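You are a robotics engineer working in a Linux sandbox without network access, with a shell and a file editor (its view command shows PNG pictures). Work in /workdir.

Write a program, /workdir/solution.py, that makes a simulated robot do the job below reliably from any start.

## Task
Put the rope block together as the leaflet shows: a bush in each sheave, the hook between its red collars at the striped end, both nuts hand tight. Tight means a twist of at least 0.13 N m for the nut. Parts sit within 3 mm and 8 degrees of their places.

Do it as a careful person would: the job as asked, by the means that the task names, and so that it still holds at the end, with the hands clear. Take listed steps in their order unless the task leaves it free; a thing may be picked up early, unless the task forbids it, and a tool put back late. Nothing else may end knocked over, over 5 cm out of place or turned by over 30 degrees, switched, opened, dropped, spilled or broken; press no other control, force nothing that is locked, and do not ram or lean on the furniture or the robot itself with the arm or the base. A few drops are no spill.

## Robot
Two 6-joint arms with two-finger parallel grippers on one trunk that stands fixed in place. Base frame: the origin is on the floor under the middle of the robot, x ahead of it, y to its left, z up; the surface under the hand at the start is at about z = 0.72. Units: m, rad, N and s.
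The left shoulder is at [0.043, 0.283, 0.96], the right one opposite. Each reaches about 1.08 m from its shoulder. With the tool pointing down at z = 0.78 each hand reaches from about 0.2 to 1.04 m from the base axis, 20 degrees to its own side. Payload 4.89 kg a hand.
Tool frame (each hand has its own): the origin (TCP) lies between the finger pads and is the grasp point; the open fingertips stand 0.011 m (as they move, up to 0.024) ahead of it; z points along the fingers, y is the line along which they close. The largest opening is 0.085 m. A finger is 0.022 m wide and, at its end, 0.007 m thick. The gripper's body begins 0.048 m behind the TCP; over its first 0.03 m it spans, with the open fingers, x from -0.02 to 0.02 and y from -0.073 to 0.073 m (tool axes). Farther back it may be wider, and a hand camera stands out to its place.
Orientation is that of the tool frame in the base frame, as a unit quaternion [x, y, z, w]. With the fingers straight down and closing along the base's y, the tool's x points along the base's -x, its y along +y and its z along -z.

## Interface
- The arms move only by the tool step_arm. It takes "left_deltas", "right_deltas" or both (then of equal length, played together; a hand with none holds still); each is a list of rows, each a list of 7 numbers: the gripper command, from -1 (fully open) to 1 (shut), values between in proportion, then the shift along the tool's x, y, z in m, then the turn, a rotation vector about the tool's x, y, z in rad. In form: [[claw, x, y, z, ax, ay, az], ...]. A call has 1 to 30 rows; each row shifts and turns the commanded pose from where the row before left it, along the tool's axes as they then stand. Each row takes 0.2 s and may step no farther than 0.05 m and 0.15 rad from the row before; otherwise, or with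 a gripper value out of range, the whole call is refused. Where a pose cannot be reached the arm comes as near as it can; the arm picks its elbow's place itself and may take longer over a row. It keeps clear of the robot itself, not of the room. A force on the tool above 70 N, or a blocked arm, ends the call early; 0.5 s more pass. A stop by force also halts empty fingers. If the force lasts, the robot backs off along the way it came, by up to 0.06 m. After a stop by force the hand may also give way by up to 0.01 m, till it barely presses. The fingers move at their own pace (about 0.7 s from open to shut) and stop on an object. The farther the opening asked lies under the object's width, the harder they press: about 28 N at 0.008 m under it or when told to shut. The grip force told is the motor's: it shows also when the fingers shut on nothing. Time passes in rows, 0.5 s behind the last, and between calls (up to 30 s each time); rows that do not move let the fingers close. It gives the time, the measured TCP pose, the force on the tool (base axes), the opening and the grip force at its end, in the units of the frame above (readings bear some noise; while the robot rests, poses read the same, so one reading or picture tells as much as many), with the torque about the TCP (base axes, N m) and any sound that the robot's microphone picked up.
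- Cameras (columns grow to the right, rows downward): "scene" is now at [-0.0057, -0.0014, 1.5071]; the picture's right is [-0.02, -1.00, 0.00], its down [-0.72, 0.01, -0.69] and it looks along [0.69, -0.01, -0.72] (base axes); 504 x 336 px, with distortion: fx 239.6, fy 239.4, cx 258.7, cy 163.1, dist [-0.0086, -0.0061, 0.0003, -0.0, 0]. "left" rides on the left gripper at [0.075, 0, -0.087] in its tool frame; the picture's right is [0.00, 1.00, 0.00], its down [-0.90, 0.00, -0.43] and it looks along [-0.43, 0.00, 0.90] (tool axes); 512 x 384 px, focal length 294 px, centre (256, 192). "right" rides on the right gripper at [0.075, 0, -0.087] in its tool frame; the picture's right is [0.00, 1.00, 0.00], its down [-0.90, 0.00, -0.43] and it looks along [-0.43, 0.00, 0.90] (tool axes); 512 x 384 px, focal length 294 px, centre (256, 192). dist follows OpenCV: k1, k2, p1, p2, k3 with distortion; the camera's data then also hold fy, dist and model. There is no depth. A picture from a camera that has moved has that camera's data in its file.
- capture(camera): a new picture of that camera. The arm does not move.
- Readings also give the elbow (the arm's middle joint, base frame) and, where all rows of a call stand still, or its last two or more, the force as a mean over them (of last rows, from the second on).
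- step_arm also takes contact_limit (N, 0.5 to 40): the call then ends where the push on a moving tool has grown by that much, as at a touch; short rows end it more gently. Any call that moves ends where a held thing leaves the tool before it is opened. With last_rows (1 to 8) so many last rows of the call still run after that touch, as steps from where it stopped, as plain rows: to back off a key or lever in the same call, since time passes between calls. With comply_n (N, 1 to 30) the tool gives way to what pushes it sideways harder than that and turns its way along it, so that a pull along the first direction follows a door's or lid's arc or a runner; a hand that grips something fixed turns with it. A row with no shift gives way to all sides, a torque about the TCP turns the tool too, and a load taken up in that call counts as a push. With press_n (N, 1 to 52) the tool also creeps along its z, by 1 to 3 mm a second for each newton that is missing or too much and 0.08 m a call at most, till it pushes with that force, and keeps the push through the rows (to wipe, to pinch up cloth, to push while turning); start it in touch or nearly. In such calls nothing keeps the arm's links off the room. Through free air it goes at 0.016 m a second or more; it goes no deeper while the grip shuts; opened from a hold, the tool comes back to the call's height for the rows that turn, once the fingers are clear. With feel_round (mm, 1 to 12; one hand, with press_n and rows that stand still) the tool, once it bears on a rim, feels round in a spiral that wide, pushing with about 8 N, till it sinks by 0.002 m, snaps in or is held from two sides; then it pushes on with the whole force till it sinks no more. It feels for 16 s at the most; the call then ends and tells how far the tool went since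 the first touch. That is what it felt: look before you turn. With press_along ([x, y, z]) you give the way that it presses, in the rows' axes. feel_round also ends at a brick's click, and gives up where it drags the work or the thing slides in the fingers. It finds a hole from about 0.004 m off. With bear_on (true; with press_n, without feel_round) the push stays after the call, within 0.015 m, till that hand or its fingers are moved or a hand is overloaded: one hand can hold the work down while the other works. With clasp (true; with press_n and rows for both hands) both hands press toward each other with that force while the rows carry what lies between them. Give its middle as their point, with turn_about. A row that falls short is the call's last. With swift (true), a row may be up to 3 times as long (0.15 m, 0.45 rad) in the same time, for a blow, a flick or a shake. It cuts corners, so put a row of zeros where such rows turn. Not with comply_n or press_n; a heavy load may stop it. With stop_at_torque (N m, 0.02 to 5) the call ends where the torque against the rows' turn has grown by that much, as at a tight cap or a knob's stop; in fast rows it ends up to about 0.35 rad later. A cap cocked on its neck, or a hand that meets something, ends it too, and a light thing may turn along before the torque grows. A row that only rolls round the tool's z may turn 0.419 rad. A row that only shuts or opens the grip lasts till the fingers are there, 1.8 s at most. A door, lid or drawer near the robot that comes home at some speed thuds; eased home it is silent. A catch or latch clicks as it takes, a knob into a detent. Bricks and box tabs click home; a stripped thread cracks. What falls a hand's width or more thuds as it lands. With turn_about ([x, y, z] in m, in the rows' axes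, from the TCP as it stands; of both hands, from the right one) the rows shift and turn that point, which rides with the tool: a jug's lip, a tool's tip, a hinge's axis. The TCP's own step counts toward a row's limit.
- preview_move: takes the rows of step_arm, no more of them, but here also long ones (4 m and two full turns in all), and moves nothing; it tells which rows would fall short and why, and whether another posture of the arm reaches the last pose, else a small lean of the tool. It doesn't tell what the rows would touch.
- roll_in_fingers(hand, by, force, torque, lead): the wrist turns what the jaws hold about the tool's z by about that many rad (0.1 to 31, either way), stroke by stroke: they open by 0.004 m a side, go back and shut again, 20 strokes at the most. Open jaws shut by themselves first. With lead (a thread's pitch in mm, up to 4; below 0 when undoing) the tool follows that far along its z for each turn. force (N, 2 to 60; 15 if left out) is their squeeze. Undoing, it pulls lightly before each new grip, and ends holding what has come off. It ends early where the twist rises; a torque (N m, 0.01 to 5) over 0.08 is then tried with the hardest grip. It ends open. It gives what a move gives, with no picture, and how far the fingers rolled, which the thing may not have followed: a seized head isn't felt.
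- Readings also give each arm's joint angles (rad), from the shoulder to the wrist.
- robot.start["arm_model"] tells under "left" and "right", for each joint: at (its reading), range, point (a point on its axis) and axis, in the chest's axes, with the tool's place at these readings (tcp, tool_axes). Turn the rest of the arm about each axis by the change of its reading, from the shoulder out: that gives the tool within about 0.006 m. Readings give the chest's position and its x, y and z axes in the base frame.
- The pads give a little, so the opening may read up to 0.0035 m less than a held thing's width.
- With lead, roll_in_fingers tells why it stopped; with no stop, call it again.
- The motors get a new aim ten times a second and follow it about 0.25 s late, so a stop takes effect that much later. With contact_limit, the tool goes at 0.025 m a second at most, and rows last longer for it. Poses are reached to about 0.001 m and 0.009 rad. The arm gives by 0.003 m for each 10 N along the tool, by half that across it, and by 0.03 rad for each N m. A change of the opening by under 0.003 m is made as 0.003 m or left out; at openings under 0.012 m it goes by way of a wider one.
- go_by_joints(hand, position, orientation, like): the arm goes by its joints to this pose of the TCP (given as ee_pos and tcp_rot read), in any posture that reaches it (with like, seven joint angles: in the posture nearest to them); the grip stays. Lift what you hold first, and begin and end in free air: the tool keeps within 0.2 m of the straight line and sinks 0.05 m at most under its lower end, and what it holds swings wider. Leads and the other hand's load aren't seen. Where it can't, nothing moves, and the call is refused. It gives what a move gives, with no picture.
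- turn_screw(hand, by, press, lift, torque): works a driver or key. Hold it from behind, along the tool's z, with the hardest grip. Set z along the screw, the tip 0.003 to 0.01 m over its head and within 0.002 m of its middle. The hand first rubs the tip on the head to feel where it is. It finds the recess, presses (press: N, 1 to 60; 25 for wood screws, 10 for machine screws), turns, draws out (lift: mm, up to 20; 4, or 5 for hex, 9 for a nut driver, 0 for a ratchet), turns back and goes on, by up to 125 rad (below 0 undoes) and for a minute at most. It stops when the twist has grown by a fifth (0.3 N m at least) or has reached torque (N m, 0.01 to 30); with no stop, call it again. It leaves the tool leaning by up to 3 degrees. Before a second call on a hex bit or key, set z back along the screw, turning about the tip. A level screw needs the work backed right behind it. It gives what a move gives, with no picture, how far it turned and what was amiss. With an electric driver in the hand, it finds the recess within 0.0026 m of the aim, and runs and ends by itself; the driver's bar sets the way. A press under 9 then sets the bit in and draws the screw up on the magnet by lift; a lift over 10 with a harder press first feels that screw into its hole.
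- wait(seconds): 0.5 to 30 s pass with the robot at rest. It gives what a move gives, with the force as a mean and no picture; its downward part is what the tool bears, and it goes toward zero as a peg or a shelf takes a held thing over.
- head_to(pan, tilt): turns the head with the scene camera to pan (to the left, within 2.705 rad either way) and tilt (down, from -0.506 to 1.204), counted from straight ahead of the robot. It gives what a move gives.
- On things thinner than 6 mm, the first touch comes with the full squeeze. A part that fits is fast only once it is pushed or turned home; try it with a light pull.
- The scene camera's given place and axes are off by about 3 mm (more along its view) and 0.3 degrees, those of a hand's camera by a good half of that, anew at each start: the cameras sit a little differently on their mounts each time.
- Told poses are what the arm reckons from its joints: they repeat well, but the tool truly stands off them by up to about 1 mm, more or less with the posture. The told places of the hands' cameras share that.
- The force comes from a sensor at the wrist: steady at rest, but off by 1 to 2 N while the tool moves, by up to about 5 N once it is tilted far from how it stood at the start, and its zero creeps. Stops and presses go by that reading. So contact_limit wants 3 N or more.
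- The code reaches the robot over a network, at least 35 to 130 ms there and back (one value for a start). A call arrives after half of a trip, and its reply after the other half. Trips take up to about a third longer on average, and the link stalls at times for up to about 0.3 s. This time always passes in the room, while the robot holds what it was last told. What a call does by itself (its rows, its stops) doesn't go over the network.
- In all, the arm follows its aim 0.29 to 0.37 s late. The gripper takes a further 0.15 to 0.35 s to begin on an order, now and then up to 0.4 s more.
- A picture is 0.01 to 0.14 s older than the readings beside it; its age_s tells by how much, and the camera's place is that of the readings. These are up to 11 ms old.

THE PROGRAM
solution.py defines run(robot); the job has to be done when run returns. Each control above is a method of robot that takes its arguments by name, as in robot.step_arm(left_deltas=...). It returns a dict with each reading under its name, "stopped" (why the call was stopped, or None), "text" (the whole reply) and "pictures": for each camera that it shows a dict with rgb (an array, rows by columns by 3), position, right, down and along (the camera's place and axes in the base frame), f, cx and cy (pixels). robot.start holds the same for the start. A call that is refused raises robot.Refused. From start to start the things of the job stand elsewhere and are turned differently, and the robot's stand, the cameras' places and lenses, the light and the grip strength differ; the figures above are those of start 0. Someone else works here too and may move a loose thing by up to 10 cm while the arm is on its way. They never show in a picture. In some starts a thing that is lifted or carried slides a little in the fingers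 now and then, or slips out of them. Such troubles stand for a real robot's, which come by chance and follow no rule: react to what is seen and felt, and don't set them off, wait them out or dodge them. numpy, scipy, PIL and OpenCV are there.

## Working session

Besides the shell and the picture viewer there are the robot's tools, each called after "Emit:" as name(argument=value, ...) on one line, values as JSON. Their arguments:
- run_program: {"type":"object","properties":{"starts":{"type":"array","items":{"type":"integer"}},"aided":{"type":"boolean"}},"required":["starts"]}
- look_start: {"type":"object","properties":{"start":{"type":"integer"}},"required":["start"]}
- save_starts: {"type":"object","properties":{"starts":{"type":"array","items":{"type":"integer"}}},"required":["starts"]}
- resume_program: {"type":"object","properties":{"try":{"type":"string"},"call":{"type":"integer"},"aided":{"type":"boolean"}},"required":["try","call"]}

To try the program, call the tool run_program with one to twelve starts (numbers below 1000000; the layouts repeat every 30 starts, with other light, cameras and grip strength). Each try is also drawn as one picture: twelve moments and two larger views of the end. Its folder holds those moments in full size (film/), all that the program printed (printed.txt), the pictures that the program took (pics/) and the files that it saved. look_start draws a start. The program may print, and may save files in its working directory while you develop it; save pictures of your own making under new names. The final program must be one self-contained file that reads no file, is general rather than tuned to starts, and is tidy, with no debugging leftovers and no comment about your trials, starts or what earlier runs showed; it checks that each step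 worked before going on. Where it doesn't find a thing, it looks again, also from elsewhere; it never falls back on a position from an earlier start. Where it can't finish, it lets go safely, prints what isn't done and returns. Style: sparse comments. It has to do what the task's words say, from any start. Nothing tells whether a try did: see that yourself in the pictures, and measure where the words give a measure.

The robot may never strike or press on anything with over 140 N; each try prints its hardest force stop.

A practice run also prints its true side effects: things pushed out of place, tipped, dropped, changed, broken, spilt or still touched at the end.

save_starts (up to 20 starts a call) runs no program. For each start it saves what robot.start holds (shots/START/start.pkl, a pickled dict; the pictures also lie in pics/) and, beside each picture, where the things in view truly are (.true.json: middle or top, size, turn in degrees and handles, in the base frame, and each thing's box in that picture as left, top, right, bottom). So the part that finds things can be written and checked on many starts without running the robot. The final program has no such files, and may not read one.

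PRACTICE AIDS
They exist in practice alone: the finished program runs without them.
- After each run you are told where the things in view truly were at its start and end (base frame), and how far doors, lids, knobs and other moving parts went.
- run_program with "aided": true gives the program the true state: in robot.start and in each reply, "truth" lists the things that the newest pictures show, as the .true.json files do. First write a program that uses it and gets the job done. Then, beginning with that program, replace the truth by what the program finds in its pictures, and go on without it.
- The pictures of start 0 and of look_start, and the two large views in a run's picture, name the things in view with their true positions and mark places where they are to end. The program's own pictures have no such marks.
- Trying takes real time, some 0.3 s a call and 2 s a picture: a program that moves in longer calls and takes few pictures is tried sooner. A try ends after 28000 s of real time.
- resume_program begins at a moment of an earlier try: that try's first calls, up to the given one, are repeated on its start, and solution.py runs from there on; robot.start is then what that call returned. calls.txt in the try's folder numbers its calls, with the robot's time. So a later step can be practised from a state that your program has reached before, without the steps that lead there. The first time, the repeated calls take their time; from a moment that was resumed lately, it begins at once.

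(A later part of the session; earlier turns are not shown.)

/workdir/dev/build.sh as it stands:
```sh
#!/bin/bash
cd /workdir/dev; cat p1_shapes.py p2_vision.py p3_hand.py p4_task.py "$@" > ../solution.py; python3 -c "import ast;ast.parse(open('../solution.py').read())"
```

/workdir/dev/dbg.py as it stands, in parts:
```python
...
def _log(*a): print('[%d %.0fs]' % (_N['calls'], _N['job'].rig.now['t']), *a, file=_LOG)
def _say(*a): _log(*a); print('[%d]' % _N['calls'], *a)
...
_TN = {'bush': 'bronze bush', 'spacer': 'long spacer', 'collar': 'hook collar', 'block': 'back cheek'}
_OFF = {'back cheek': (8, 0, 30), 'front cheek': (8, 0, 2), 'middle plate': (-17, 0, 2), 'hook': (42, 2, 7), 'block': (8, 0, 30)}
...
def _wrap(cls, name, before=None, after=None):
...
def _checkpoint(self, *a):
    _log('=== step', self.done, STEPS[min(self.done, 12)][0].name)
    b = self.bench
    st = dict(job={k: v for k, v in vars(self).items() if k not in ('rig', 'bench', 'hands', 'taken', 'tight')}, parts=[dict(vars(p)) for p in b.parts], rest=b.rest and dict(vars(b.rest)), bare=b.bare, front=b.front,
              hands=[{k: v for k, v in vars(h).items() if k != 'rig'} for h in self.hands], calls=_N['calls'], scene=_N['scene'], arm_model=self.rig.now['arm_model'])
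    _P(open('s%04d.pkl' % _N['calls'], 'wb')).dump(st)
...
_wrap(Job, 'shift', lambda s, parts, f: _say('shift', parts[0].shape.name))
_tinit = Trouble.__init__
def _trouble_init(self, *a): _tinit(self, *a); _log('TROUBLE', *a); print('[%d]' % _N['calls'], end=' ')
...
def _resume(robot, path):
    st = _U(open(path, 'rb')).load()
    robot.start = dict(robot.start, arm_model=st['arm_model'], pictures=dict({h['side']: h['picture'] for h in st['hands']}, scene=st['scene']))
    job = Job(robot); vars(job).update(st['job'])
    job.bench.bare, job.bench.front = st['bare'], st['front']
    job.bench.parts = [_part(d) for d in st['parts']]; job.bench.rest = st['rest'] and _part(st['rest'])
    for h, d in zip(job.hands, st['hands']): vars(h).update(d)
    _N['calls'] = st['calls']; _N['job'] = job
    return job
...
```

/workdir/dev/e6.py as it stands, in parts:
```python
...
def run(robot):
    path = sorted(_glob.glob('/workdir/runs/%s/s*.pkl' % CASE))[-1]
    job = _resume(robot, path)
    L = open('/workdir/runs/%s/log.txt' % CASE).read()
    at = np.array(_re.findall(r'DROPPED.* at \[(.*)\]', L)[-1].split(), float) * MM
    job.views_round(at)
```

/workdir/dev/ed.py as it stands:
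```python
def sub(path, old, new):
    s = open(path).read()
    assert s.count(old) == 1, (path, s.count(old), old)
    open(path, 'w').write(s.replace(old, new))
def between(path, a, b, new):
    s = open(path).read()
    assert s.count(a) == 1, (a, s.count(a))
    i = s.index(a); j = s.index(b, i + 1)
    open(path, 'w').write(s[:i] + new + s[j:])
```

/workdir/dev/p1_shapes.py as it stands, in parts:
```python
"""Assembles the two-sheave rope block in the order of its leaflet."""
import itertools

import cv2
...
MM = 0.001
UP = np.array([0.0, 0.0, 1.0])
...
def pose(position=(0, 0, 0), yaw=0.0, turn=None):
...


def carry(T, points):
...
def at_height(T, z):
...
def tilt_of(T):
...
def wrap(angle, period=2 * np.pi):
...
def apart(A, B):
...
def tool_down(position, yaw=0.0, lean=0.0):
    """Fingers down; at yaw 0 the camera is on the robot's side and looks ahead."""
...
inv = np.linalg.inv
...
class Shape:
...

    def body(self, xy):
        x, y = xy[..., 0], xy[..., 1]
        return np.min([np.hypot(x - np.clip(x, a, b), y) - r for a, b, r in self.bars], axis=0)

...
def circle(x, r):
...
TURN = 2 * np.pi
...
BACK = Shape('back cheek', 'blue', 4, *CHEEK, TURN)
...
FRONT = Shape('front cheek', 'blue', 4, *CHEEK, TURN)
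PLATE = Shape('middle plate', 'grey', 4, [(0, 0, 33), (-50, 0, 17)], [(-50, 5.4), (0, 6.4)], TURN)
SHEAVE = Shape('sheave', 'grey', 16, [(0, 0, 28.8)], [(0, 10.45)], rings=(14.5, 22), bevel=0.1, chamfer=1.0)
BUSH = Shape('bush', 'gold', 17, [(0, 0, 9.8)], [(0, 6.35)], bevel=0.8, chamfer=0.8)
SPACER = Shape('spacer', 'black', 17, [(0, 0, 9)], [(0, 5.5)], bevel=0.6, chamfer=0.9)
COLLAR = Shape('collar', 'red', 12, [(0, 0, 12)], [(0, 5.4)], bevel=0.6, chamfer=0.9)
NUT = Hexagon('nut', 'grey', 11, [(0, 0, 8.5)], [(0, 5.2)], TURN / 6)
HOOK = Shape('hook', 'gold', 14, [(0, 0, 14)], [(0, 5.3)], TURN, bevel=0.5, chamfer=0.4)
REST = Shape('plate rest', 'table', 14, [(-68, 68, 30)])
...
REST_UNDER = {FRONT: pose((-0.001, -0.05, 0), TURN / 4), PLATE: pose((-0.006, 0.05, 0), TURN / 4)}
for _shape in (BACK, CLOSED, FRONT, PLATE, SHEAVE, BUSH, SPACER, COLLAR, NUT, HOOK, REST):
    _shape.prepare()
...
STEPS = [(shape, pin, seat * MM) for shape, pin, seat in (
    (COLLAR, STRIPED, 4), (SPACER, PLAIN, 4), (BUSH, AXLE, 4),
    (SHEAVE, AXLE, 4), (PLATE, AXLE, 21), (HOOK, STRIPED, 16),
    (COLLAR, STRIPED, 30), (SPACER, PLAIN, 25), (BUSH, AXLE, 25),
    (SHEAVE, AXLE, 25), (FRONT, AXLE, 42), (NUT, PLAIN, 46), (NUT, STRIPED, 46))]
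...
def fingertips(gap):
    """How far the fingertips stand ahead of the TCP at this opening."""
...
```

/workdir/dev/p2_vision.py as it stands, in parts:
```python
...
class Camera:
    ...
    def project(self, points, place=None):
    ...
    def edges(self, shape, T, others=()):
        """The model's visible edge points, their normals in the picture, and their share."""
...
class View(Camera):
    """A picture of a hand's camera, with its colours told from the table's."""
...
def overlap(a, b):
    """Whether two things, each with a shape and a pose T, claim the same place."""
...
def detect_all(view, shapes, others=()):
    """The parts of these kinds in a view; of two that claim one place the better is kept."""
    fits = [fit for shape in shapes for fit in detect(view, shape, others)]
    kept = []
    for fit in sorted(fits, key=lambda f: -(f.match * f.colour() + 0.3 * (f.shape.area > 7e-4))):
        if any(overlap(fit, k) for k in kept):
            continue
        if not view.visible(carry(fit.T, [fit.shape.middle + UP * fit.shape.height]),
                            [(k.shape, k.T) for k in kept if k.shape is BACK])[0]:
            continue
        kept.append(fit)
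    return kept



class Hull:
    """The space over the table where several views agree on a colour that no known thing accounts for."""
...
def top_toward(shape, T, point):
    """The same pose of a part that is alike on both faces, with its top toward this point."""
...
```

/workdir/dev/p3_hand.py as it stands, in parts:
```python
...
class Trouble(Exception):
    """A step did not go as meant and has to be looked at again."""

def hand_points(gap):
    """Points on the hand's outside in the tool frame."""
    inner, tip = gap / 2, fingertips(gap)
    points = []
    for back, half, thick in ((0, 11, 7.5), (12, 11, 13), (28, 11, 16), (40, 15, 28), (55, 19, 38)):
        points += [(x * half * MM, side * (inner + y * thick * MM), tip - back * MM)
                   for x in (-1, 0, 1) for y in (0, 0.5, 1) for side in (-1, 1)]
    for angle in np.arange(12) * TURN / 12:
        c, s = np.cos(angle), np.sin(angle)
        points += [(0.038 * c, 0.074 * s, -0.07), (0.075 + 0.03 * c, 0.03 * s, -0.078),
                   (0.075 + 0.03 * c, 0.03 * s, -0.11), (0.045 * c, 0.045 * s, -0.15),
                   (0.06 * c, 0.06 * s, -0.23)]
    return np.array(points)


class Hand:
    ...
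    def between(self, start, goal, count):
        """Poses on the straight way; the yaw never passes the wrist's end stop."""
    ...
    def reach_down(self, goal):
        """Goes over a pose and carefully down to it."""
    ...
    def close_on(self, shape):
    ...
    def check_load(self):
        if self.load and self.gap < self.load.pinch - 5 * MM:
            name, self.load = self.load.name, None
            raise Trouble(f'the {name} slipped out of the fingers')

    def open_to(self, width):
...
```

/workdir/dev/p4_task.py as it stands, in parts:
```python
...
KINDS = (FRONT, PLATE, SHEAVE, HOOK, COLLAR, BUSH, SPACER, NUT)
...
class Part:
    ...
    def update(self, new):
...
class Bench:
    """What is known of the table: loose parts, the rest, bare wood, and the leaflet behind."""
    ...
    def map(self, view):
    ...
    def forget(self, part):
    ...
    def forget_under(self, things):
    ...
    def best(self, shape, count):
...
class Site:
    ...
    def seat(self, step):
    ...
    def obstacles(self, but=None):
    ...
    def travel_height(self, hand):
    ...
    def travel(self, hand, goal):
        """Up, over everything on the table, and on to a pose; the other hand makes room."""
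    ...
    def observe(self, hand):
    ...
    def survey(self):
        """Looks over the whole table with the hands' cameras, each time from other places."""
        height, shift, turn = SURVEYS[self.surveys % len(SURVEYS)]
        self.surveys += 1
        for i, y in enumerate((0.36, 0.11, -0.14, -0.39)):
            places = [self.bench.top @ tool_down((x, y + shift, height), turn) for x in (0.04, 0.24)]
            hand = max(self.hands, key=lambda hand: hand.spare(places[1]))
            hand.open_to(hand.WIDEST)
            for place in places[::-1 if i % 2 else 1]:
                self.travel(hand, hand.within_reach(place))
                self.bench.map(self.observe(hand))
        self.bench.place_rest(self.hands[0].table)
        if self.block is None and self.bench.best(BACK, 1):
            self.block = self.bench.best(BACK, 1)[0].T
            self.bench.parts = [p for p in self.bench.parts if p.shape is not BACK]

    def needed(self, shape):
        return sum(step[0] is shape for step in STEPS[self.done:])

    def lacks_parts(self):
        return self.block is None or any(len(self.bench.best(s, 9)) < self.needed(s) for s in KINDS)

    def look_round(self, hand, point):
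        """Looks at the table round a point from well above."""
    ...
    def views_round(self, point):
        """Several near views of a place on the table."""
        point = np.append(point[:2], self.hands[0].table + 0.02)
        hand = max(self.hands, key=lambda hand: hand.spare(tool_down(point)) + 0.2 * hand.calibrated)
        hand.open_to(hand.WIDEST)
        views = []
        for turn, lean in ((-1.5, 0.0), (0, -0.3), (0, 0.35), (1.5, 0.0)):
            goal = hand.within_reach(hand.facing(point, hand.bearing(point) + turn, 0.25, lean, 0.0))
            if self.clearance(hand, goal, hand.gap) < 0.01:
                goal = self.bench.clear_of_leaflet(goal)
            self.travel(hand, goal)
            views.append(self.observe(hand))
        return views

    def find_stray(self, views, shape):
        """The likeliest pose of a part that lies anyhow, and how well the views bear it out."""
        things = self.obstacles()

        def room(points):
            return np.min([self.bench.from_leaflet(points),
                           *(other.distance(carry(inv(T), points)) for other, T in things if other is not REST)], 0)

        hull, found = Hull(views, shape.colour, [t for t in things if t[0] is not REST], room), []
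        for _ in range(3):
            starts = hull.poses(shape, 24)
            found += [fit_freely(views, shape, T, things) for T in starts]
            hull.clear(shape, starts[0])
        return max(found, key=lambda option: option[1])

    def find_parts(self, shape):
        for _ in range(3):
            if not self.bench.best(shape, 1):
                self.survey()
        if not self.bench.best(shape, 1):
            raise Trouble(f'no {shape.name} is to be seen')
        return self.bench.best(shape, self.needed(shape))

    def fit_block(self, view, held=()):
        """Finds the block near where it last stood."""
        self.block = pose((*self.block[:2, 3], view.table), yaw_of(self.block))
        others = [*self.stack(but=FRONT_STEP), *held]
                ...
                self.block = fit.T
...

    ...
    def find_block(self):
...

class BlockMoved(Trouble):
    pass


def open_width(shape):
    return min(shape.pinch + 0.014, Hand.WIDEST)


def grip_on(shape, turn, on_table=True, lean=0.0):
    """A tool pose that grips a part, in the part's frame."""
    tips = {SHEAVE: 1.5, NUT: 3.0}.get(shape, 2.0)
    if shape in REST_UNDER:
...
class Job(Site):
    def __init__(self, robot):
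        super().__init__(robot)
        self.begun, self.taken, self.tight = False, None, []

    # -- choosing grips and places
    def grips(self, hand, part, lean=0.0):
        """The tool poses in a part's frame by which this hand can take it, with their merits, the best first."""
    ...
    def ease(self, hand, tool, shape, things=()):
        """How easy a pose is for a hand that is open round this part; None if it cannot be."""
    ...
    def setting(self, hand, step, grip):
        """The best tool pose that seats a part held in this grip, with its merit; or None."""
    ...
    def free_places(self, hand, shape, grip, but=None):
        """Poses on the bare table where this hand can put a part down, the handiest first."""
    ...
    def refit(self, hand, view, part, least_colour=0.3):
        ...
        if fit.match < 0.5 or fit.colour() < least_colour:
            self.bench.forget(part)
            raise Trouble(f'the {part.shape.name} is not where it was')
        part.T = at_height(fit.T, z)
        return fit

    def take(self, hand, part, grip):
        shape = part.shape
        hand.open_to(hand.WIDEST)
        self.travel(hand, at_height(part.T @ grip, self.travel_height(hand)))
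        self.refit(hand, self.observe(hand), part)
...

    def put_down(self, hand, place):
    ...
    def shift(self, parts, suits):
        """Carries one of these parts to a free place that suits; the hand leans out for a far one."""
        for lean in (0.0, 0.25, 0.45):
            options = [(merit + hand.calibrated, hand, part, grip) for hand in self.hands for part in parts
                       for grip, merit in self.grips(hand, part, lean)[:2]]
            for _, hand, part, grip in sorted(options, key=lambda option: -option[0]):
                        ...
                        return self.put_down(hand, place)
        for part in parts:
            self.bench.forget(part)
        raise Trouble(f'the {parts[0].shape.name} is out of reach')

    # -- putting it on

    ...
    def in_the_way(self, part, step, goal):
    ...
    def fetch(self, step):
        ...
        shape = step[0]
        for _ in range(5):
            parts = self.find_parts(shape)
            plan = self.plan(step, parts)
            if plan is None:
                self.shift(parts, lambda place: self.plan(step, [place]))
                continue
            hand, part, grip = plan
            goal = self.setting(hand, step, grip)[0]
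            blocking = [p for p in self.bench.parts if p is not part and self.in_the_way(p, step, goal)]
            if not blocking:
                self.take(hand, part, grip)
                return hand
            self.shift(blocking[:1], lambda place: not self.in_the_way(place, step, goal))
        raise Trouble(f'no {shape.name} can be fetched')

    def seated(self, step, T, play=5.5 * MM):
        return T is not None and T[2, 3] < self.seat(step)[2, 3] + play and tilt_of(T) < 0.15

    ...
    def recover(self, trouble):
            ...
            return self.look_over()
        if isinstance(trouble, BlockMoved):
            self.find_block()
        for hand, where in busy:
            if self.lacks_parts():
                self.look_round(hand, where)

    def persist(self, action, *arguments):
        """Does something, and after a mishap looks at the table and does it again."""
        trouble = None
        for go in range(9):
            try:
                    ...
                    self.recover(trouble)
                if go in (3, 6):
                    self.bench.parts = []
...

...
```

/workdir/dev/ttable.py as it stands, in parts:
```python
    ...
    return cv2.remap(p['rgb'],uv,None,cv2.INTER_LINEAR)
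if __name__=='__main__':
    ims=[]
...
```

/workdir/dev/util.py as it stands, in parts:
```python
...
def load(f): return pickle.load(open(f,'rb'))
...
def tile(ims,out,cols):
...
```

View /workdir/runs/028_start133/film.png

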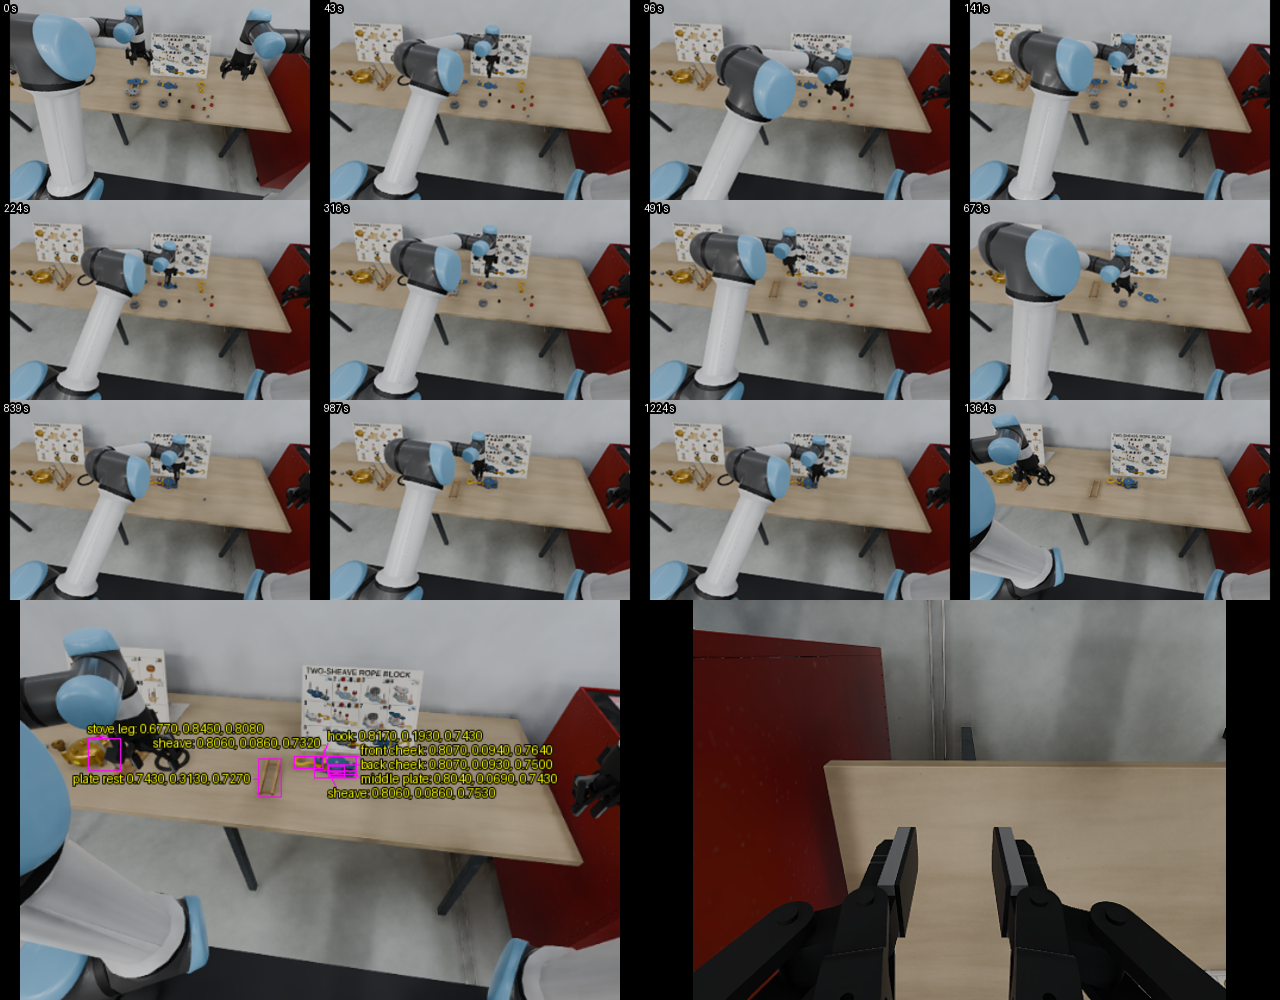

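```bash
cd /workdir; cp solution.py dev/old/solution_v028_dbg.py; for p in 1_shapes 2_vision 3_hand 4_task; do cp dev/p$p.py dev/old/p${p}_v028.py; done; for f in runs/02[568]_start*/log.txt; do grep -H -B3 "TROUBLE.*\(slipped\|slid\)" $f | cut -c1-190 | sed 's/runs\///; s/\/log.txt//' | grep -v "refit"; done | head -120
```

```text
025_start14-[315 511s]   lower False left 0.9 xy [-0.18 -0.86] [-0.3, -1.9, 0.6]
025_start14-[316 512s]   rest [-0.3  -2.6   0.    0.08  0.09  0.07] z 785.6
025_start14-[317 514s]   lower True left 6.4 xy [-0.38 -1.06] [-0.3, -1.1, 0.3]
025_start14:[320 516s] TROUBLE the front cheek has slid in the fingers
026_start15-[135 222s]   gap 0.0567
026_start15-[136 224s]    stopped: stopped in row 5 (left hand): the held thing left the tool; the commanded pose is now the measured one
026_start15:[136 224s] TROUBLE the sheave slipped out of the fingers
--
026_start15-[150 245s]   gap 0.0567
026_start15-[151 247s]    stopped: stopped in row 5 (left hand): the held thing left the tool; the commanded pose is now the measured one
026_start15:[151 247s] TROUBLE the sheave slipped out of the fingers
--
026_start15-[165 268s]   gap 0.0567
026_start15-[167 272s]    stopped: stopped in row 5 (left hand): the held thing left the tool; the commanded pose is now the measured one
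026_start15:[167 272s] TROUBLE the sheave slipped out of the fingers
--
026_start15-[268 446s]   lower True left 19.9 xy [-0.07  0.09] [0.3, 0.1, 0.5]
026_start15-[269 450s]   rub hook 1.0 [ 0.6 -0.1  0.4] [-0.5, -0.1, 0.1]
026_start15-[270 452s]   lower True left 24.0 xy [0.53 0.09] [0.1, -0.1, 1.1]
026_start15:[273 455s] TROUBLE the hook has slid in the fingers
--
026_start15-[290 491s]   gap 0.0123
026_start15-[292 494s]    stopped: stopped in row 5 (right hand): the held thing left the tool; the commanded pose is now the measured one
026_start15:[292 494s] TROUBLE the hook slipped out of the fingers
026_start21-[178 313s]   gap 0.0128
026_start21-[179 314s]    stopped: stopped in row 5 (right hand): the held thing left the tool; the commanded pose is now the measured one
026_start21:[179 314s] TROUBLE the hook slipped out of the fingers
--
026_start21-[193 340s]   gap 0.0124
026_start21-[195 346s]    stopped: stopped in row 17 (right hand): the held thing left the tool; the commanded pose is now the measured one
026_start21:[195 346s] TROUBLE the hook slipped out of the fingers
--
026_start21-[207 370s]   lower False left 0.7 xy [-0.16 -0.32] [0.1, 0.3, 0.5]
026_start21-[209 372s]   gap 0.0128
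026_start21:[212 378s] TROUBLE the hook has slid in the fingers
--
026_start21-[459 918s]   gap 0.0168
026_start21-[461 923s]    stopped: stopped in row 11 (left hand): the held thing left the tool; the commanded pose is now the measured one
026_start21-[461 923s]    ['heard: thud']
026_start21:[461 923s] TROUBLE the nut slipped out of the fingers
026_start23-[144 235s]   lower False left -0.7 xy [ 0.35 -0.21] [0.4, -0.5, -0.4]
026_start23-[146 236s]   gap 0.066
026_start23:[149 241s] TROUBLE the middle plate has slid in the fingers
--
026_start23-[368 578s]   gap 0.0167
026_start23-[370 582s]    stopped: stopped in row 7 (right hand): the held thing left the tool; the commanded pose is now the measured one
026_start23:[370 582s] TROUBLE the nut slipped out of the fingers
026_start24-[306 507s]   lower False left 0.0 xy [0.23 0.22] [-0.5, 0.0, 0.8]
026_start24-[308 509s]   gap 0.0659
026_start24:[311 516s] TROUBLE the front cheek has slid in the fingers
028_start130-[181 282s]   gap 0.0128
028_start130-[182 283s]    stopped: stopped in row 5 (right hand): the held thing left the tool; the commanded pose is now the measured one
028_start130:[182 283s] TROUBLE the hook slipped out of the fingers
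--
028_start130-[221 343s]   gap 0.024
028_start130-[222 345s]    stopped: stopped in row 5 (right hand): the held thing left the tool; the commanded pose is now the measured one
028_start130:[222 345s] TROUBLE the collar slipped out of the fingers
028_start131-[119 193s]   gap 0.0575
028_start131-[121 197s]    stopped: stopped in row 5 (left hand): the held thing left the tool; the commanded pose is now the measured one
028_start131:[121 197s] TROUBLE the sheave slipped out of the fingers
--
028_start131-[133 214s]   lower False left -0.2 xy [-0.19  0.33] [-0.6, -0.4, -0.2]
028_start131-[135 216s]   gap 0.0571
028_start131:[138 220s] TROUBLE the sheave has slid in the fingers
--
028_start131-[154 246s]   gap 0.0581
028_start131-[155 248s]    stopped: stopped in row 5 (left hand): the held thing left the tool; the commanded pose is now the measured one
028_start131:[155 248s] TROUBLE the sheave slipped out of the fingers
028_start133-[48 92s]   gap 0.0227
028_start133-[49 93s]    stopped: stopped in row 4 (left hand): the held thing left the tool; the commanded pose is now the measured one
028_start133:[49 93s] TROUBLE the collar slipped out of the fingers
--
028_start133-[63 114s]   gap 0.0227
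028_start133-[64 115s]    stopped: stopped in row 5 (left hand): the held thing left the tool; the commanded pose is now the measured one
028_start133:[64 115s] TROUBLE the collar slipped out of the fingers
--
028_start133-[171 284s]   lower False left -0.2 xy [ 0.41 -0.07] [0.1, 0.2, -0.4]
028_start133-[173 286s]   gap 0.0659
028_start133:[176 293s] TROUBLE the middle plate has slid in the fingers
--
028_start133-[222 381s]   gap 0.0128
028_start133-[223 382s]    stopped: stopped in row 5 (right hand): the held thing left the tool; the commanded pose is now the measured one
028_start133:[223 382s] TROUBLE the hook slipped out of the fingers
--
028_start133-[251 430s]   gap 0.0659
028_start133-[252 432s]    stopped: stopped in row 4 (left hand): the held thing left the tool; the commanded pose is now the measured one
028_start133:[252 432s] TROUBLE the front cheek slipped out of the fingers
028_start137-[199 330s]   gap 0.0129
028_start137-[201 334s]    stopped: stopped in row 8 (right hand): the held thing left the tool; the commanded pose is now the measured one
028_start137:[201 334s] TROUBLE the hook slipped out of the fingers
--
028_start137-[242 404s]   gap 0.0242
028_start137-[243 406s]    stopped: stopped in row 5 (left hand): the held thing left the tool; the commanded pose is now the measured one
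028_start137:[243 406s] TROUBLE the collar slipped out of the fingers
028_start138-[340 524s]   gap 0.017
028_start138-[342 528s]    stopped: stopped in row 7 (right hand): the held thing left the tool; the commanded pose is now the measured one
028_start138-[342 528s]    ['heard: thud']
028_start138:[342 528s] TROUBLE the nut slipped out of the fingers
```

```bash
cd /workdir/dev; cat > /tmp/edit1.py <<'EOF'
from ed import *
sub('p1_shapes.py', 'import itertools\n', 'import copy\nimport itertools\n')
sub('p1_shapes.py', '''    def body(self, xy):
        x, y = xy[..., 0], xy[..., 1]
''', '''    def held_at(self, x, y, degrees, pinch):
        other = copy.copy(self)
        other.handle, other.pinch = pose((x * MM, y * MM, 0), np.radians(degrees)), pinch * MM
        return other

    def body(self, xy):
        x, y = xy[..., 0], xy[..., 1]
''')
sub('p1_shapes.py', '''for _shape in (BACK,''', '''# Other places to grip a part where there is no room at its handle: x, y, degrees, width.
OTHER_HOLDS = {PLATE: [(-46, 0, 0, 34)], FRONT: [(-46, 0, 0, 34), (50, 0, 0, 34)], NUT: [(0, 0, 0, 19.6)],
               HOOK: [(0, 0, 0, 28), (66, 20.9, 0, 13.4), (87, 0, 90, 13.8)]}
for _shape in (BACK,''')
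sub('p2_vision.py', '    return kept\n\n\n\n', '    return kept\n\n\n')
sub('p3_hand.py', '''def hand_points(gap):''', '''class BlockMoved(Trouble):
    pass


class Slipped(Trouble):
    def __init__(self, shape, where):
        super().__init__(f'the {shape.name} slipped out of the fingers')
        self.shape, self.where = shape, where


def hand_points(gap):''')
sub('p3_hand.py', '''        if self.load and self.gap < self.load.pinch - 5 * MM:
            name, self.load = self.load.name, None
            raise Trouble(f'the {name} slipped out of the fingers')
''', '''        if self.load and self.gap < self.around.pinch - 5 * MM:
            shape, self.load = self.load, None
            raise Slipped(shape, self.tool[:3, 3])
''')
sub('p4_task.py', '''class BlockMoved(Trouble):
    pass


''', '')
sub('p4_task.py', '''        self.surveys += 1
''', '''        self.surveys, views = self.surveys + 1, []
''')
sub('p4_task.py', '''                self.bench.map(self.observe(hand))
''', '''                views.append(self.observe(hand))
                self.bench.map(views[-1])
''')
sub('p4_task.py', '''if p.shape is not BACK]

''', '''if p.shape is not BACK]
        return views

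''')
sub('p4_task.py', '''    def lacks_parts(self):
        return self.block is None or any(len(self.bench.best(s, 9)) < self.needed(s) for s in KINDS)
''', '''    def lacks(self, *shapes):
        return self.block is None or any(len(self.bench.best(s, 9)) < self.needed(s) for s in shapes)
''')
between('p4_task.py', '    def find_parts(self, shape):', '    def fit_block(', '')
sub('p4_task.py', '''        self.begun, self.taken, self.tight = False, None, []
''', '''        self.begun, self.taken, self.doubted, self.tight = False, None, [], []
''')
sub('p4_task.py', '''    def take(self, hand, part, grip):
        shape = part.shape
''', '''    def take(self, hand, part, grip):
        shape = part.shape
        self.doubted.append(part)
''')
sub('p4_task.py', '''        self.bench.forget(part)
        hand.load, hand.held, self.taken = shape, held, part
''', '''        self.bench.forget(self.doubted.pop())
        hand.load, hand.held, self.taken = shape, held, part
''')
sub('p4_task.py', '''        for part in parts:
            self.bench.forget(part)
        raise Trouble(f'the {parts[0].shape.name} is out of reach')

''', '''        self.rescue(parts[0].shape, parts[0].T[:3, 3], parts[0])

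    # -- parts that have fallen badly

    def stray_grips(self, hand, part):
        """Grips on a part in any pose: the merit, the hold, the tool pose, and the grip for laying it flat."""
        shape, things = part.shape, [*self.obstacles(), (part.shape, part.T)]
        holds = [shape, *(shape.held_at(*place) for place in OTHER_HOLDS.get(shape, ()))]
        turns = np.arange(0, TURN - 0.01, min(shape.period, TURN / 2) or TURN / 48)
        for hold, turn, lean in itertools.product(holds, turns, (0.0, 0.25, -0.25, 0.45, -0.45)):
            middle = hold.handle @ pose(shape.height / 2 * UP, turn)
            x, y, rise = (part.T @ middle)[:3, 1]
            if abs(rise) > 0.35:
                continue
            upright = tool_down((part.T @ middle)[:3, 3], np.arctan2(-x, y)) @ pose(turn=(-np.arcsin(rise), 0, 0))
            for depth in (8 * MM, 6 * MM, 4 * MM, 2.2 * MM):
                back = pose((0, 0, depth - fingertips(hold.pinch)))
                tool = upright @ pose(turn=(0, -lean, 0)) @ back
                if carry(tool, hand_points(hold.pinch))[:, 2].min() < hand.table - 0.5 * MM:
                    continue
                if (merit := self.ease(hand, tool, hold, things)) is not None:
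                    axis = tool[:3, :3].T @ part.T[:3, 2]
                    needed = wrap(np.arctan2(-axis[0], -axis[2]), np.pi)
                    possible = np.clip(needed, -0.7, 0.45)
                    merit += 150 * depth - 4 * abs(needed - possible) - 0.5 * abs(lean) - 3 * abs(rise)
                    yield merit - (hold is not shape), hold, tool, middle @ tool_down((0, 0, 0), 0, -possible) @ back
                    break

    def rescue(self, shape, where, suspect=None):
        """Looks closely round a place for a part that lies anyhow, and lays it flat in the open."""
        views = self.views_round(where)
        if suspect:
            self.bench.forget_under([(shape, suspect.T)])
            self.doubted = [part for part in self.doubted if not overlap(part, suspect)]
        elif not self.lacks(shape):
            return
        stray, step = self.find_stray(views, shape), STEPS[self.done]
        if stray.score < 0.5:
            return
        if shape is step[0] and apart(stray.T, self.seat(step)) < 3 * MM and (shape is NUT or self.seated(step, stray.T)):
            return
        options = [(merit + hand.calibrated, hand, *rest) for hand in self.hands
                   for merit, *rest in self.stray_grips(hand, stray)]
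        for _, hand, hold, tool, grip in sorted(options, key=lambda option: -option[0])[:12]:
            for place in self.free_places(hand, shape, grip):
                hand.open_to(open_width(hold))
                self.travel(hand, at_height(tool, self.travel_height(hand)))
                hand.reach_down(tool)
                hand.close_on(hold)
                hand.load, hand.held, self.taken = shape, inv(grip), place
                self.put_down(hand, place)
                self.bench.forget(place)
                return self.look_round(hand, place.T[:3, 3])
        raise Trouble(f'the {shape.name} is out of reach')

    def find_parts(self, shape):
        for _ in range(3):
            if not self.bench.best(shape, 1):
                views = self.survey()
                if not self.bench.best(shape, 1):
                    self.rescue(shape, self.find_stray(views, shape).T[:3, 3])
        if not self.bench.best(shape, 1):
            raise Trouble(f'no {shape.name} is to be seen')
        return self.bench.best(shape, self.needed(shape))

''')
sub('p4_task.py', '''        return max(found, key=lambda option: option[1])
''', '''        return max((Part(shape, *option) for option in found), key=lambda part: part.score)
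''')
sub('p4_task.py', '''        """The likeliest pose of a part that lies anyhow, and how well the views bear it out."""''', '''        """A part that lies anyhow, in the pose that these views bear out best."""''')
sub('p4_task.py', '''            parts = self.find_parts(shape)
            plan = self.plan(step, parts)
            if plan is None:
''', '''            parts = self.find_parts(shape)
            plan = self.plan(step, parts)
            if plan is None:
''')
sub('p4_task.py', '''            hand, part, grip = plan
            goal = self.setting(hand, step, grip)[0]
            blocking = [p for p in self.bench.parts if p is not part and self.in_the_way(p, step, goal)]
            if not blocking:
                self.take(hand, part, grip)
                return hand
            self.shift(blocking[:1], lambda place: not self.in_the_way(place, step, goal))
''', '''            hand, part, grip = plan
            goal = self.setting(hand, step, grip)[0]
            blocking = [p for p in self.bench.parts if p is not part and self.in_the_way(p, step, goal)]
            if blocking:
                self.shift(blocking[:1], lambda place: not self.in_the_way(place, step, goal))
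            elif self.doubts(part):
                self.rescue(shape, part.T[:3, 3], part)
            else:
                self.take(hand, part, grip)
                return hand
''')
sub('p4_task.py', '''    def take(self, hand, part, grip):
''', '''    def doubts(self, part):
        """Whether a go at taking this part has failed where it seems to lie."""
        return any(other.shape is part.shape and overlap(other, part) for other in self.doubted)

    def take(self, hand, part, grip):
''')
sub('p4_task.py', '''for hand in self.hands for part in parts
                       for grip, merit in self.grips(hand, part, lean)[:2]]''', '''for hand in self.hands for part in parts
                       if not self.doubts(part) for grip, merit in self.grips(hand, part, lean)[:2]]''')
sub('p4_task.py', '''        if isinstance(trouble, BlockMoved):
            self.find_block()
        for hand, where in busy:
            if self.lacks_parts():
                self.look_round(hand, where)
''', '''        if isinstance(trouble, BlockMoved):
            self.find_block()
        for hand, where in busy:
            if self.lacks(*KINDS):
                self.look_round(hand, where)
        if isinstance(trouble, Slipped) and self.lacks(trouble.shape):
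            self.rescue(trouble.shape, trouble.where)
''')
sub('p4_task.py', '''            if self.lacks_parts():
                self.survey()''', '''            if self.lacks(*KINDS):
                self.survey()''')
sub('p4_task.py', 'for go in range(9):', 'for go in range(14):')
sub('p4_task.py', 'if go in (3, 6):', 'if go in (5, 10):')
sub('p4_task.py', '''        for _ in range(5):
            parts = self.find_parts''', '''        for _ in range(7):
            parts = self.find_parts''')
sub('dbg.py', "_tinit = Trouble.__init__", '''def _stray_truth(s, views, p):
    c = carry(p.T, np.array(_OFF.get(p.shape.name, (0, 0, p.shape.height * 500))) * MM)
    tr = [t for v in views for t in (getattr(v, 'truth', None) or []) if t['name'] == _TN.get(p.shape.name, p.shape.name)]
    t = min(tr, key=lambda t: np.linalg.norm(c - t['centre'])) if tr else None
    return 'stray %s score %.2f at %s tilt %.0f' % (p.shape.name, p.score, np.round(c * 1000, 1), np.degrees(tilt_of(p.T))), t and ('err', np.round((c - t['centre']) * 1000, 1), 'tilt', t['tilt']), [v.number for v in views]
import time as _time
_wrap(Site, 'find_stray', lambda s, *a: _time.process_time(), lambda s, c, o, views, shape: _say(*_stray_truth(s, views, o), 'cpu %.0f' % (_time.process_time() - c)))
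_wrap(Job, 'rescue', lambda s, shape, where, suspect=None: _say('rescue', shape.name, np.round(where * 1000), bool(suspect)))
_wrap(Job, 'put_down', lambda s, h, p: _log('put_down', h.side, p.shape.name, np.round(p.T[:3, 3] * 1000), 'tool lean %.2f -> %.2f' % (tilt_of(h.tool), tilt_of(h.held)), 'gap', h.gap))
_tinit = Trouble.__init__''')
sub('dbg.py', "job = Job(robot); vars(job).update(st['job'])", "job = Job(robot); vars(job).update(st['job']); job.doubted = []")
sub('dbg.py', "'taken', 'tight')", "'taken', 'tight', 'doubted')")
EOF
PYTHONPATH=. python3 /tmp/edit1.py
cat > e6.py <<'EOF'
import re as _re, glob as _glob
def run(robot):
    path = sorted(_glob.glob('/workdir/runs/%s/s*.pkl' % CASE))[-1]
    job = _resume(robot, path)
    L = open('/workdir/runs/%s/log.txt' % CASE).read()
    found = _re.findall(r'DROPPED.* at \[(.*)\]', L)
    at = np.array(found[-1].split(), float) * MM if found else np.array([0.704, -0.32, 0.8])
    step = STEPS[job.done]
    try:
        job.persist(job.rescue, step[0], at)
        job.persist(job.do, step)
    except Exception:
        _say(_tb.format_exc())
    _say('END done', job.done)
EOF
cat > case.sh <<'EOF'
#!/bin/bash
cd /workdir/dev; echo "CASE='$1'" > /tmp/case.py; ./build.sh dbg.py e6.py /tmp/case.py; ls /workdir/runs/$1/s*.pkl | tail -1
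EOF
chmod +x case.sh; ./case.sh 027_start1; tail -5 ../runs/027_start1/log.txt
```

```text
/workdir/runs/027_start1/s0106.pkl
[102 165s] DROPPED bush row 3 at [685.1 -32.8 833. ]
[102 165s] TROUBLE the bush slipped out of the fingers
[106 170s] step 2 bush landed [([-110, 32, 8], 0), ([-95, 5, 10], 90)] known 1 of 2
[106 170s] === step 2 bush
[107 175s] END done 2
```

Emit:
resume_program(try="027_start1", call=106, aided=true)

```text
start 1: the program ran to its end; ended at 186 s after 8 calls; force stops 0; side effects: none; picture: runs/029_start1/film.png
truly, at the start (base frame, m): back cheek middle [0.679, 0.037, 0.75], turned 83.0 degrees; middle plate middle [0.711, 0.339, 0.736], turned -98.0 degrees; front cheek middle [0.808, 0.305, 0.736], turned -98.0 degrees; sheave middle [0.679, 0.224, 0.728], turned 3.0 degrees; bronze bush middle [0.632, -0.076, 0.728], turned -70.0 degrees; long spacer middle [0.766, 0.197, 0.728], turned -164.0 degrees; hook collar middle [0.804, -0.134, 0.726], turned -69.0 degrees; sheave middle [0.581, 0.216, 0.728], turned -88.0 degrees; bronze bush middle [0.573, -0.147, 0.728], turned -113.0 degrees; long spacer middle [0.591, 0.081, 0.728], turned -141.0 degrees; hook collar middle [0.825, -0.196, 0.726], turned -63.0 degrees; hook middle [0.811, -0.07, 0.727], turned -179.0 degrees; nut middle [0.66, -0.158, 0.725], turned -135.0 degrees; nut middle [0.806, -0.266, 0.725], turned 2.0 degrees; plate rest middle [0.759, 0.321, 0.727], turned -98.0 degrees
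truly, at the end (base frame, m): back cheek middle [0.678, 0.037, 0.75], turned 82.0 degrees; middle plate middle [0.711, 0.339, 0.736], turned -98.0 degrees; front cheek middle [0.808, 0.305, 0.736], turned -98.0 degrees; sheave middle [0.679, 0.224, 0.728], turned 3.0 degrees; bronze bush middle [0.631, -0.076, 0.728], turned -70.0 degrees; long spacer middle [0.766, 0.197, 0.728], turned -164.0 degrees; hook collar middle [0.804, -0.134, 0.726], turned -69.0 degrees; sheave middle [0.581, 0.216, 0.728], turned -88.0 degrees; bronze bush middle [0.66, -0.065, 0.73], turned -73.0 degrees; long spacer middle [0.671, -0.021, 0.732], turned -88.0 degrees; hook collar middle [0.686, 0.094, 0.73], turned 19.0 degrees; hook middle [0.811, -0.07, 0.727], turned -179.0 degrees; nut middle [0.66, -0.158, 0.725], turned -135.0 degrees; leaflet middle [1.047, 0.06, 0.853], turned -79.0 degrees; plate rest middle [0.759, 0.321, 0.727], turned -98.0 degrees; stove leg middle [0.677, 0.845, 0.808], turned -90.0 degrees
[106] rescue bush [685. -33. 833.] False
[114] Traceback (most recent call last):
  File "solution.py", line 1943, in run
    job.persist(job.rescue, step[0], at)
    ~~~~~~~~~~~^^^^^^^^^^^^^^^^^^^^^^^^^
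  File "solution.py", line 1770, in persist
    return action(*arguments)
  File "solution.py", line 1862, in new
    try: out = old(self, *a, **k)
               ~~~^^^^^^^^^^^^^^^
  File "solution.py", line 1488, in rescue
    stray, step = self.find_stray(views, shape), STEPS[self.done]
                  ~~~~~~~~~~~~~~~^^^^^^^^^^^^^^
  File "solution.py", line 1862, in new
    try: out = old(self, *a, **k)
               ~~~^^^^^^^^^^^^^^^
  File "solution.py", line 1196, in find_stray
    starts = hull.poses(shape, 24)
  File "solution.py", line 670, in poses
    tilts = [0, 0, 0.2, 0.4, 0.6] + [1.0, 1.57, 1.57, 1.57] * (shape.reach < 0.02)
                                    ~~~~~~~~~~~~~~~~~~~~~~~~^~~~~~~~~~~~~~~~~~~~~~
TypeError: can't multiply sequence by non-int of type 'numpy.bool'

[114] END done 2
```

```bash
cd /workdir/dev; python3 - <<'EOF'
from ed import *
sub('p2_vision.py', "tilts = [0, 0, 0.2, 0.4, 0.6] + [1.0, 1.57, 1.57, 1.57] * (shape.reach < 0.02)", "tilts = [0, 0, 0.2, 0.4, 0.6] + ([1.0, 1.57, 1.57, 1.57] if shape.reach < 0.02 else [])")
EOF
cat > tstray.py <<'EOF'
import sys, glob, time, pickle, types
exec(''.join(open(f).read() for f in ('p1_shapes.py','p2_vision.py','p3_hand.py','p4_task.py')))
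from util import *
np.set_printoptions(precision=2, suppress=True, linewidth=200)
SH={s.name:s for s in (REST,BACK,FRONT,PLATE,SHEAVE,BUSH,SPACER,COLLAR,NUT,HOOK)}
TN = {'bush': 'bronze bush', 'spacer': 'long spacer', 'collar': 'hook collar', 'block': 'back cheek'}
OFF = {'back cheek': (8, 0, 30), 'front cheek': (8, 0, 2), 'middle plate': (-17, 0, 2), 'hook': (42, 2, 7), 'block': (8, 0, 30)}
class U(pickle.Unpickler):
    def persistent_load(self, n): return SH[n]
def vload(f):
    d=load(f); v=View(d['pic'],d['told'],d['mount'],d['tool'],d['gap'],d['top']); v.d=d; return v
def site(state, views):
    st=U(open(state,'rb')).load()
    j=Job.__new__(Job); vars(j).update(st['job']); j.doubted=[]
    j.bench=Bench(views[0].top); j.bench.bare,j.bench.front=st['bare'],st['front']
    j.bench.rest=st['rest'] and Part(REST, st['rest']['T'])
    j.bench.parts=[Part(SH[n],T) for n,T in views[-1].d['parts']]
    j.block=views[-1].d['block']; j.done=views[-1].d['done']
    return j
def draw(v, shape, T, things, half=40, scale=5):
    c=v.project(carry(T,shape.middle+UP*shape.height/2)); half=int(half*(1+ (shape.reach>0.03)*1.0)); scale=scale if shape.reach<0.03 else scale/2
    x0,y0=int(c[0]-half),int(c[1]-half)
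    M=np.array([[1/scale,0,x0+0.5/scale-0.5],[0,1/scale,y0+0.5/scale-0.5]])
    im=cv2.warpAffine(v.rgb,M,(int(2*half*scale),int(2*half*scale)),flags=cv2.INTER_CUBIC|cv2.WARP_INVERSE_MAP)
    im=(255*(np.clip(im,0,255)/255)**0.6).astype(np.uint8)
    T=top_toward(shape,T,v.eye)
    for u,w in (v.project(carry(T,v.edges(shape,T,things)[0]))-(x0,y0)+0.5)*scale-0.5: cv2.circle(im,(int(round(u)),int(round(w))),1,(0,255,0),-1)
    return im
def report(j, views, shape):
    t=time.time(); p=j.find_stray(views,shape)
    c = carry(p.T, np.array(OFF.get(shape.name, (0, 0, shape.height * 500))) * MM)
    tr=[t for v in views for t in (v.d['truth'] or []) if t['name']==TN.get(shape.name,shape.name)]
    b=min(tr,key=lambda t:np.linalg.norm(c-t['centre'])) if tr else None
    print('%-12s score %.2f tilt %.0f at'%(shape.name,p.score,np.degrees(tilt_of(p.T))),c*1000,b and ('err',(c-b['centre'])*1000,'tilt',b['tilt']),'%.0fs'%(time.time()-t))
    return p
if __name__=='__main__':
    run_, case = sys.argv[1:3]
    views=[vload(f) for f in sorted(glob.glob('../runs/%s/v*.pkl'%run_))[:4]]
    j=site(sorted(glob.glob('../runs/%s/s*.pkl'%case))[-1],views)
    shape=STEPS[j.done][0]
    p=report(j,views,shape)
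    tile([draw(v,shape,p.T,j.obstacles()) for v in views],'a.png',4)
EOF
python3 tstray.py 029_start1 027_start1
```

```text
bush         score 0.92 tilt 90 at [660.97 -64.56 730.83] ('err', array([0.97, 0.44, 0.83]), 'tilt', 90) 10s
```

View /workdir/dev/a.png

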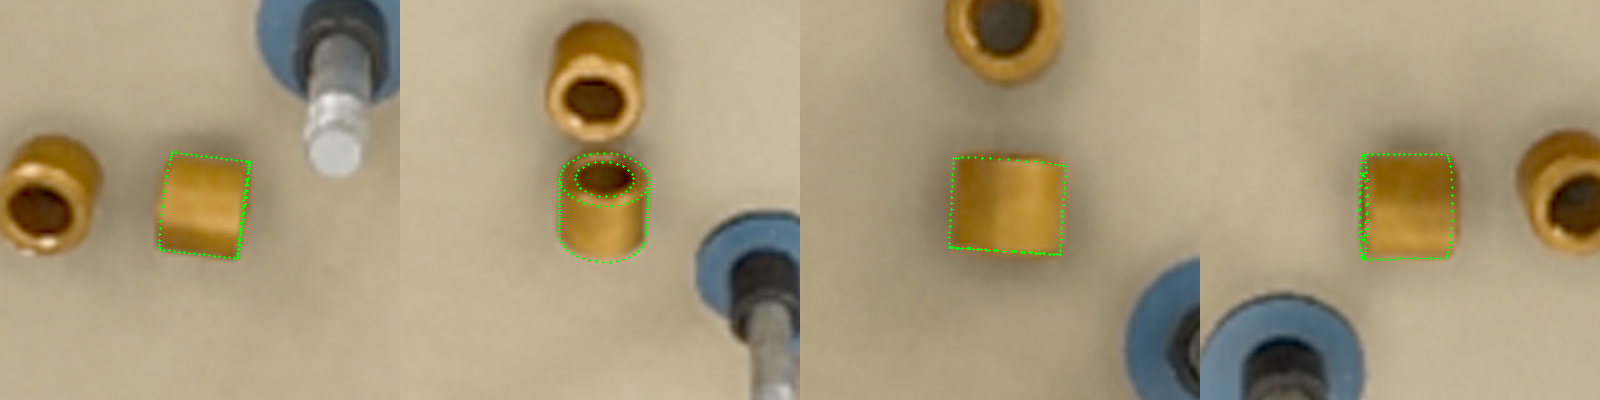

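```bash
cd /workdir/dev; ./case.sh 027_start1
```

```text
/workdir/runs/027_start1/s0106.pkl
```

Emit:
resume_program(try="027_start1", call=106, aided=true)

```text
start 1: the program ran to its end; ended at 262 s after 47 calls; force stops 0; side effects: none; picture: runs/030_start1/film.png
truly, at the start (base frame, m): back cheek middle [0.679, 0.037, 0.75], turned 83.0 degrees; middle plate middle [0.711, 0.339, 0.736], turned -98.0 degrees; front cheek middle [0.808, 0.305, 0.736], turned -98.0 degrees; sheave middle [0.679, 0.224, 0.728], turned 3.0 degrees; bronze bush middle [0.632, -0.076, 0.728], turned -70.0 degrees; long spacer middle [0.766, 0.197, 0.728], turned -164.0 degrees; hook collar middle [0.804, -0.134, 0.726], turned -69.0 degrees; sheave middle [0.581, 0.216, 0.728], turned -88.0 degrees; bronze bush middle [0.573, -0.147, 0.728], turned -113.0 degrees; long spacer middle [0.591, 0.081, 0.728], turned -141.0 degrees; hook collar middle [0.825, -0.196, 0.726], turned -63.0 degrees; hook middle [0.811, -0.07, 0.727], turned -179.0 degrees; nut middle [0.66, -0.158, 0.725], turned -135.0 degrees; nut middle [0.806, -0.266, 0.725], turned 2.0 degrees; plate rest middle [0.759, 0.321, 0.727], turned -98.0 degrees
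truly, at the end (base frame, m): back cheek middle [0.679, 0.036, 0.75], turned 82.0 degrees; middle plate middle [0.711, 0.339, 0.736], turned -98.0 degrees; front cheek middle [0.808, 0.305, 0.736], turned -98.0 degrees; sheave middle [0.679, 0.224, 0.728], turned 3.0 degrees; bronze bush middle [0.631, -0.076, 0.728], turned -70.0 degrees; long spacer middle [0.766, 0.197, 0.728], turned -164.0 degrees; hook collar middle [0.804, -0.134, 0.726], turned -69.0 degrees; sheave middle [0.581, 0.216, 0.728], turned -88.0 degrees; bronze bush middle [0.678, 0.028, 0.732], turned 1.0 degrees; long spacer middle [0.671, -0.021, 0.732], turned -88.0 degrees; hook collar middle [0.686, 0.093, 0.73], turned 20.0 degrees; hook middle [0.811, -0.07, 0.727], turned -179.0 degrees; plate rest middle [0.759, 0.321, 0.727], turned -98.0 degrees; leaflet middle [1.047, 0.06, 0.853], turned -79.0 degrees; stove leg middle [0.677, 0.845, 0.808], turned -90.0 degrees
[106] rescue bush [685. -33. 833.] False
[114] stray bush score 0.89 at [660.6 -64.7 730.1] tilt 88 ('err', array([0.6, 0.3, 0.1]), 'tilt', 90) [108, 110, 112, 114] cpu 9
[153] END done 3
```

```bash
cd /workdir; cut -c1-200 $(ls -d runs/*_start1 | tail -1)/log.txt | head -40; dev/case.sh 027_start2
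```

```text
[106 170s] rescue bush [685. -33. 833.] False
[114 185s] stray bush score 0.89 at [660.6 -64.7 730.1] tilt 88 ('err', array([0.6, 0.3, 0.1]), 'tilt', 90) [108, 110, 112, 114] cpu 9
[117 205s]   lower False left 0.1 xy [0.05 0.04] [-0.6, 1.3, 0.8]
[118 206s] put_down right bush [593.  -9. 720.] tool lean 0.45 -> 0.70 gap 0.02
[121 215s]   lower False left -0.8 xy [-0.07 -0.12] [-1.5, -0.7, -0.7]
[122 217s]   lower True left 3.9 xy [ 0.13 -0.02] [-0.8, -0.4, -0.3]
[127 224s] === step 2 bush
[129 227s]   block OK back cheek m0.92 s0.91 c0.92 at [677.1  29.4 720.2] 82.5 err [0.1 0.3 0.2] tilt 0 dyaw 0.5
[129 227s]   on_pin NO bush m0.32 s0.78 c0.00 at [677.   28.6 723.6] 82.5 err [78.  35.6  4.1] tilt 180 off [-0.77 -0.02 -0.61] tilt 0.5 swing -0.0
[129 227s] take bush right [600.  -7. 720.] twist 4 spare 0.233
[131 230s]   refit bush m0.90 s1.00 c1.00 at [598.9  -6.4 720.4] 0.0 err [-0.1  0.6  0.9] tilt 180
[134 236s]   lower False left -0.0 xy [0.02 0.05] [-0.8, 0.5, 0.3]
[135 236s]   refit bush m0.94 s1.00 c1.00 at [598.8  -6.5 720.4] 0.0 err [-0.2  0.5  0.9] tilt 180
[136 238s]   lower False left 0.4 xy [-0.38 -0.15] [-0.4, 0.5, 0.6]
[138 239s]   refit bush m0.89 s0.51 c1.00 at [598.8  -6.3 720.4] 0.0 err [ 0.8  0.7 -0.1] tilt 180
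[138 239s]   gap 0.02
[141 243s]   held bush m0.72 s0.51 c1.00 at [759.5  44.1 809.8] 52.4 err [-0.4  1.1  0.3] tilt 180 moved [-0.08 -0.05 -0.  ] tilt 0.2 gap 0.02
[141 243s]   block OK back cheek m0.89 s0.93 c0.93 at [677.   29.4 720.3] 82.4 err [0.1 0.4 0.3] tilt 0 dyaw 0.4
[143 247s]   lower False left -1.0 xy [0.07 0.16] [-0.3, 0.8, 0.3]
[143 247s]   home [0.23 0.28] -> [0.23 0.28] dyaw 0.06 n 0
[144 248s]   rest [-0.3   0.7   0.2  -0.09 -0.05 -0.01] z 797.0
[145 250s]   lower False left -0.1 xy [-0.13  0.16] [-0.9, 0.3, 0.9]
[146 251s]   rest [-0.7   0.4   1.   -0.05 -0.1   0.  ] z 791.6
[147 255s]   lower False left 0.6 xy [ 0.47 -0.04] [-0.8, 0.7, -0.6]
[148 256s]   lower False left 1.0 xy [ 0.27 -0.04] [-0.8, 0.7, 2.8]
[153 262s]   block OK back cheek m0.91 s0.91 c0.93 at [677.5  29.1 720.5] 82.5 err [-0.5  1.1  0.5] tilt 0 dyaw 0.5
[153 262s]   on_pin YES bush m0.87 s0.78 c1.00 at [677.5  28.7 724.6] 82.5 err [-0.6  0.7  1.1] tilt 180 off [-0.42 -0.04  0.11] tilt 0.6 swing 0.0
[153 262s] END done 3
/workdir/runs/027_start2/s0220.pkl
```

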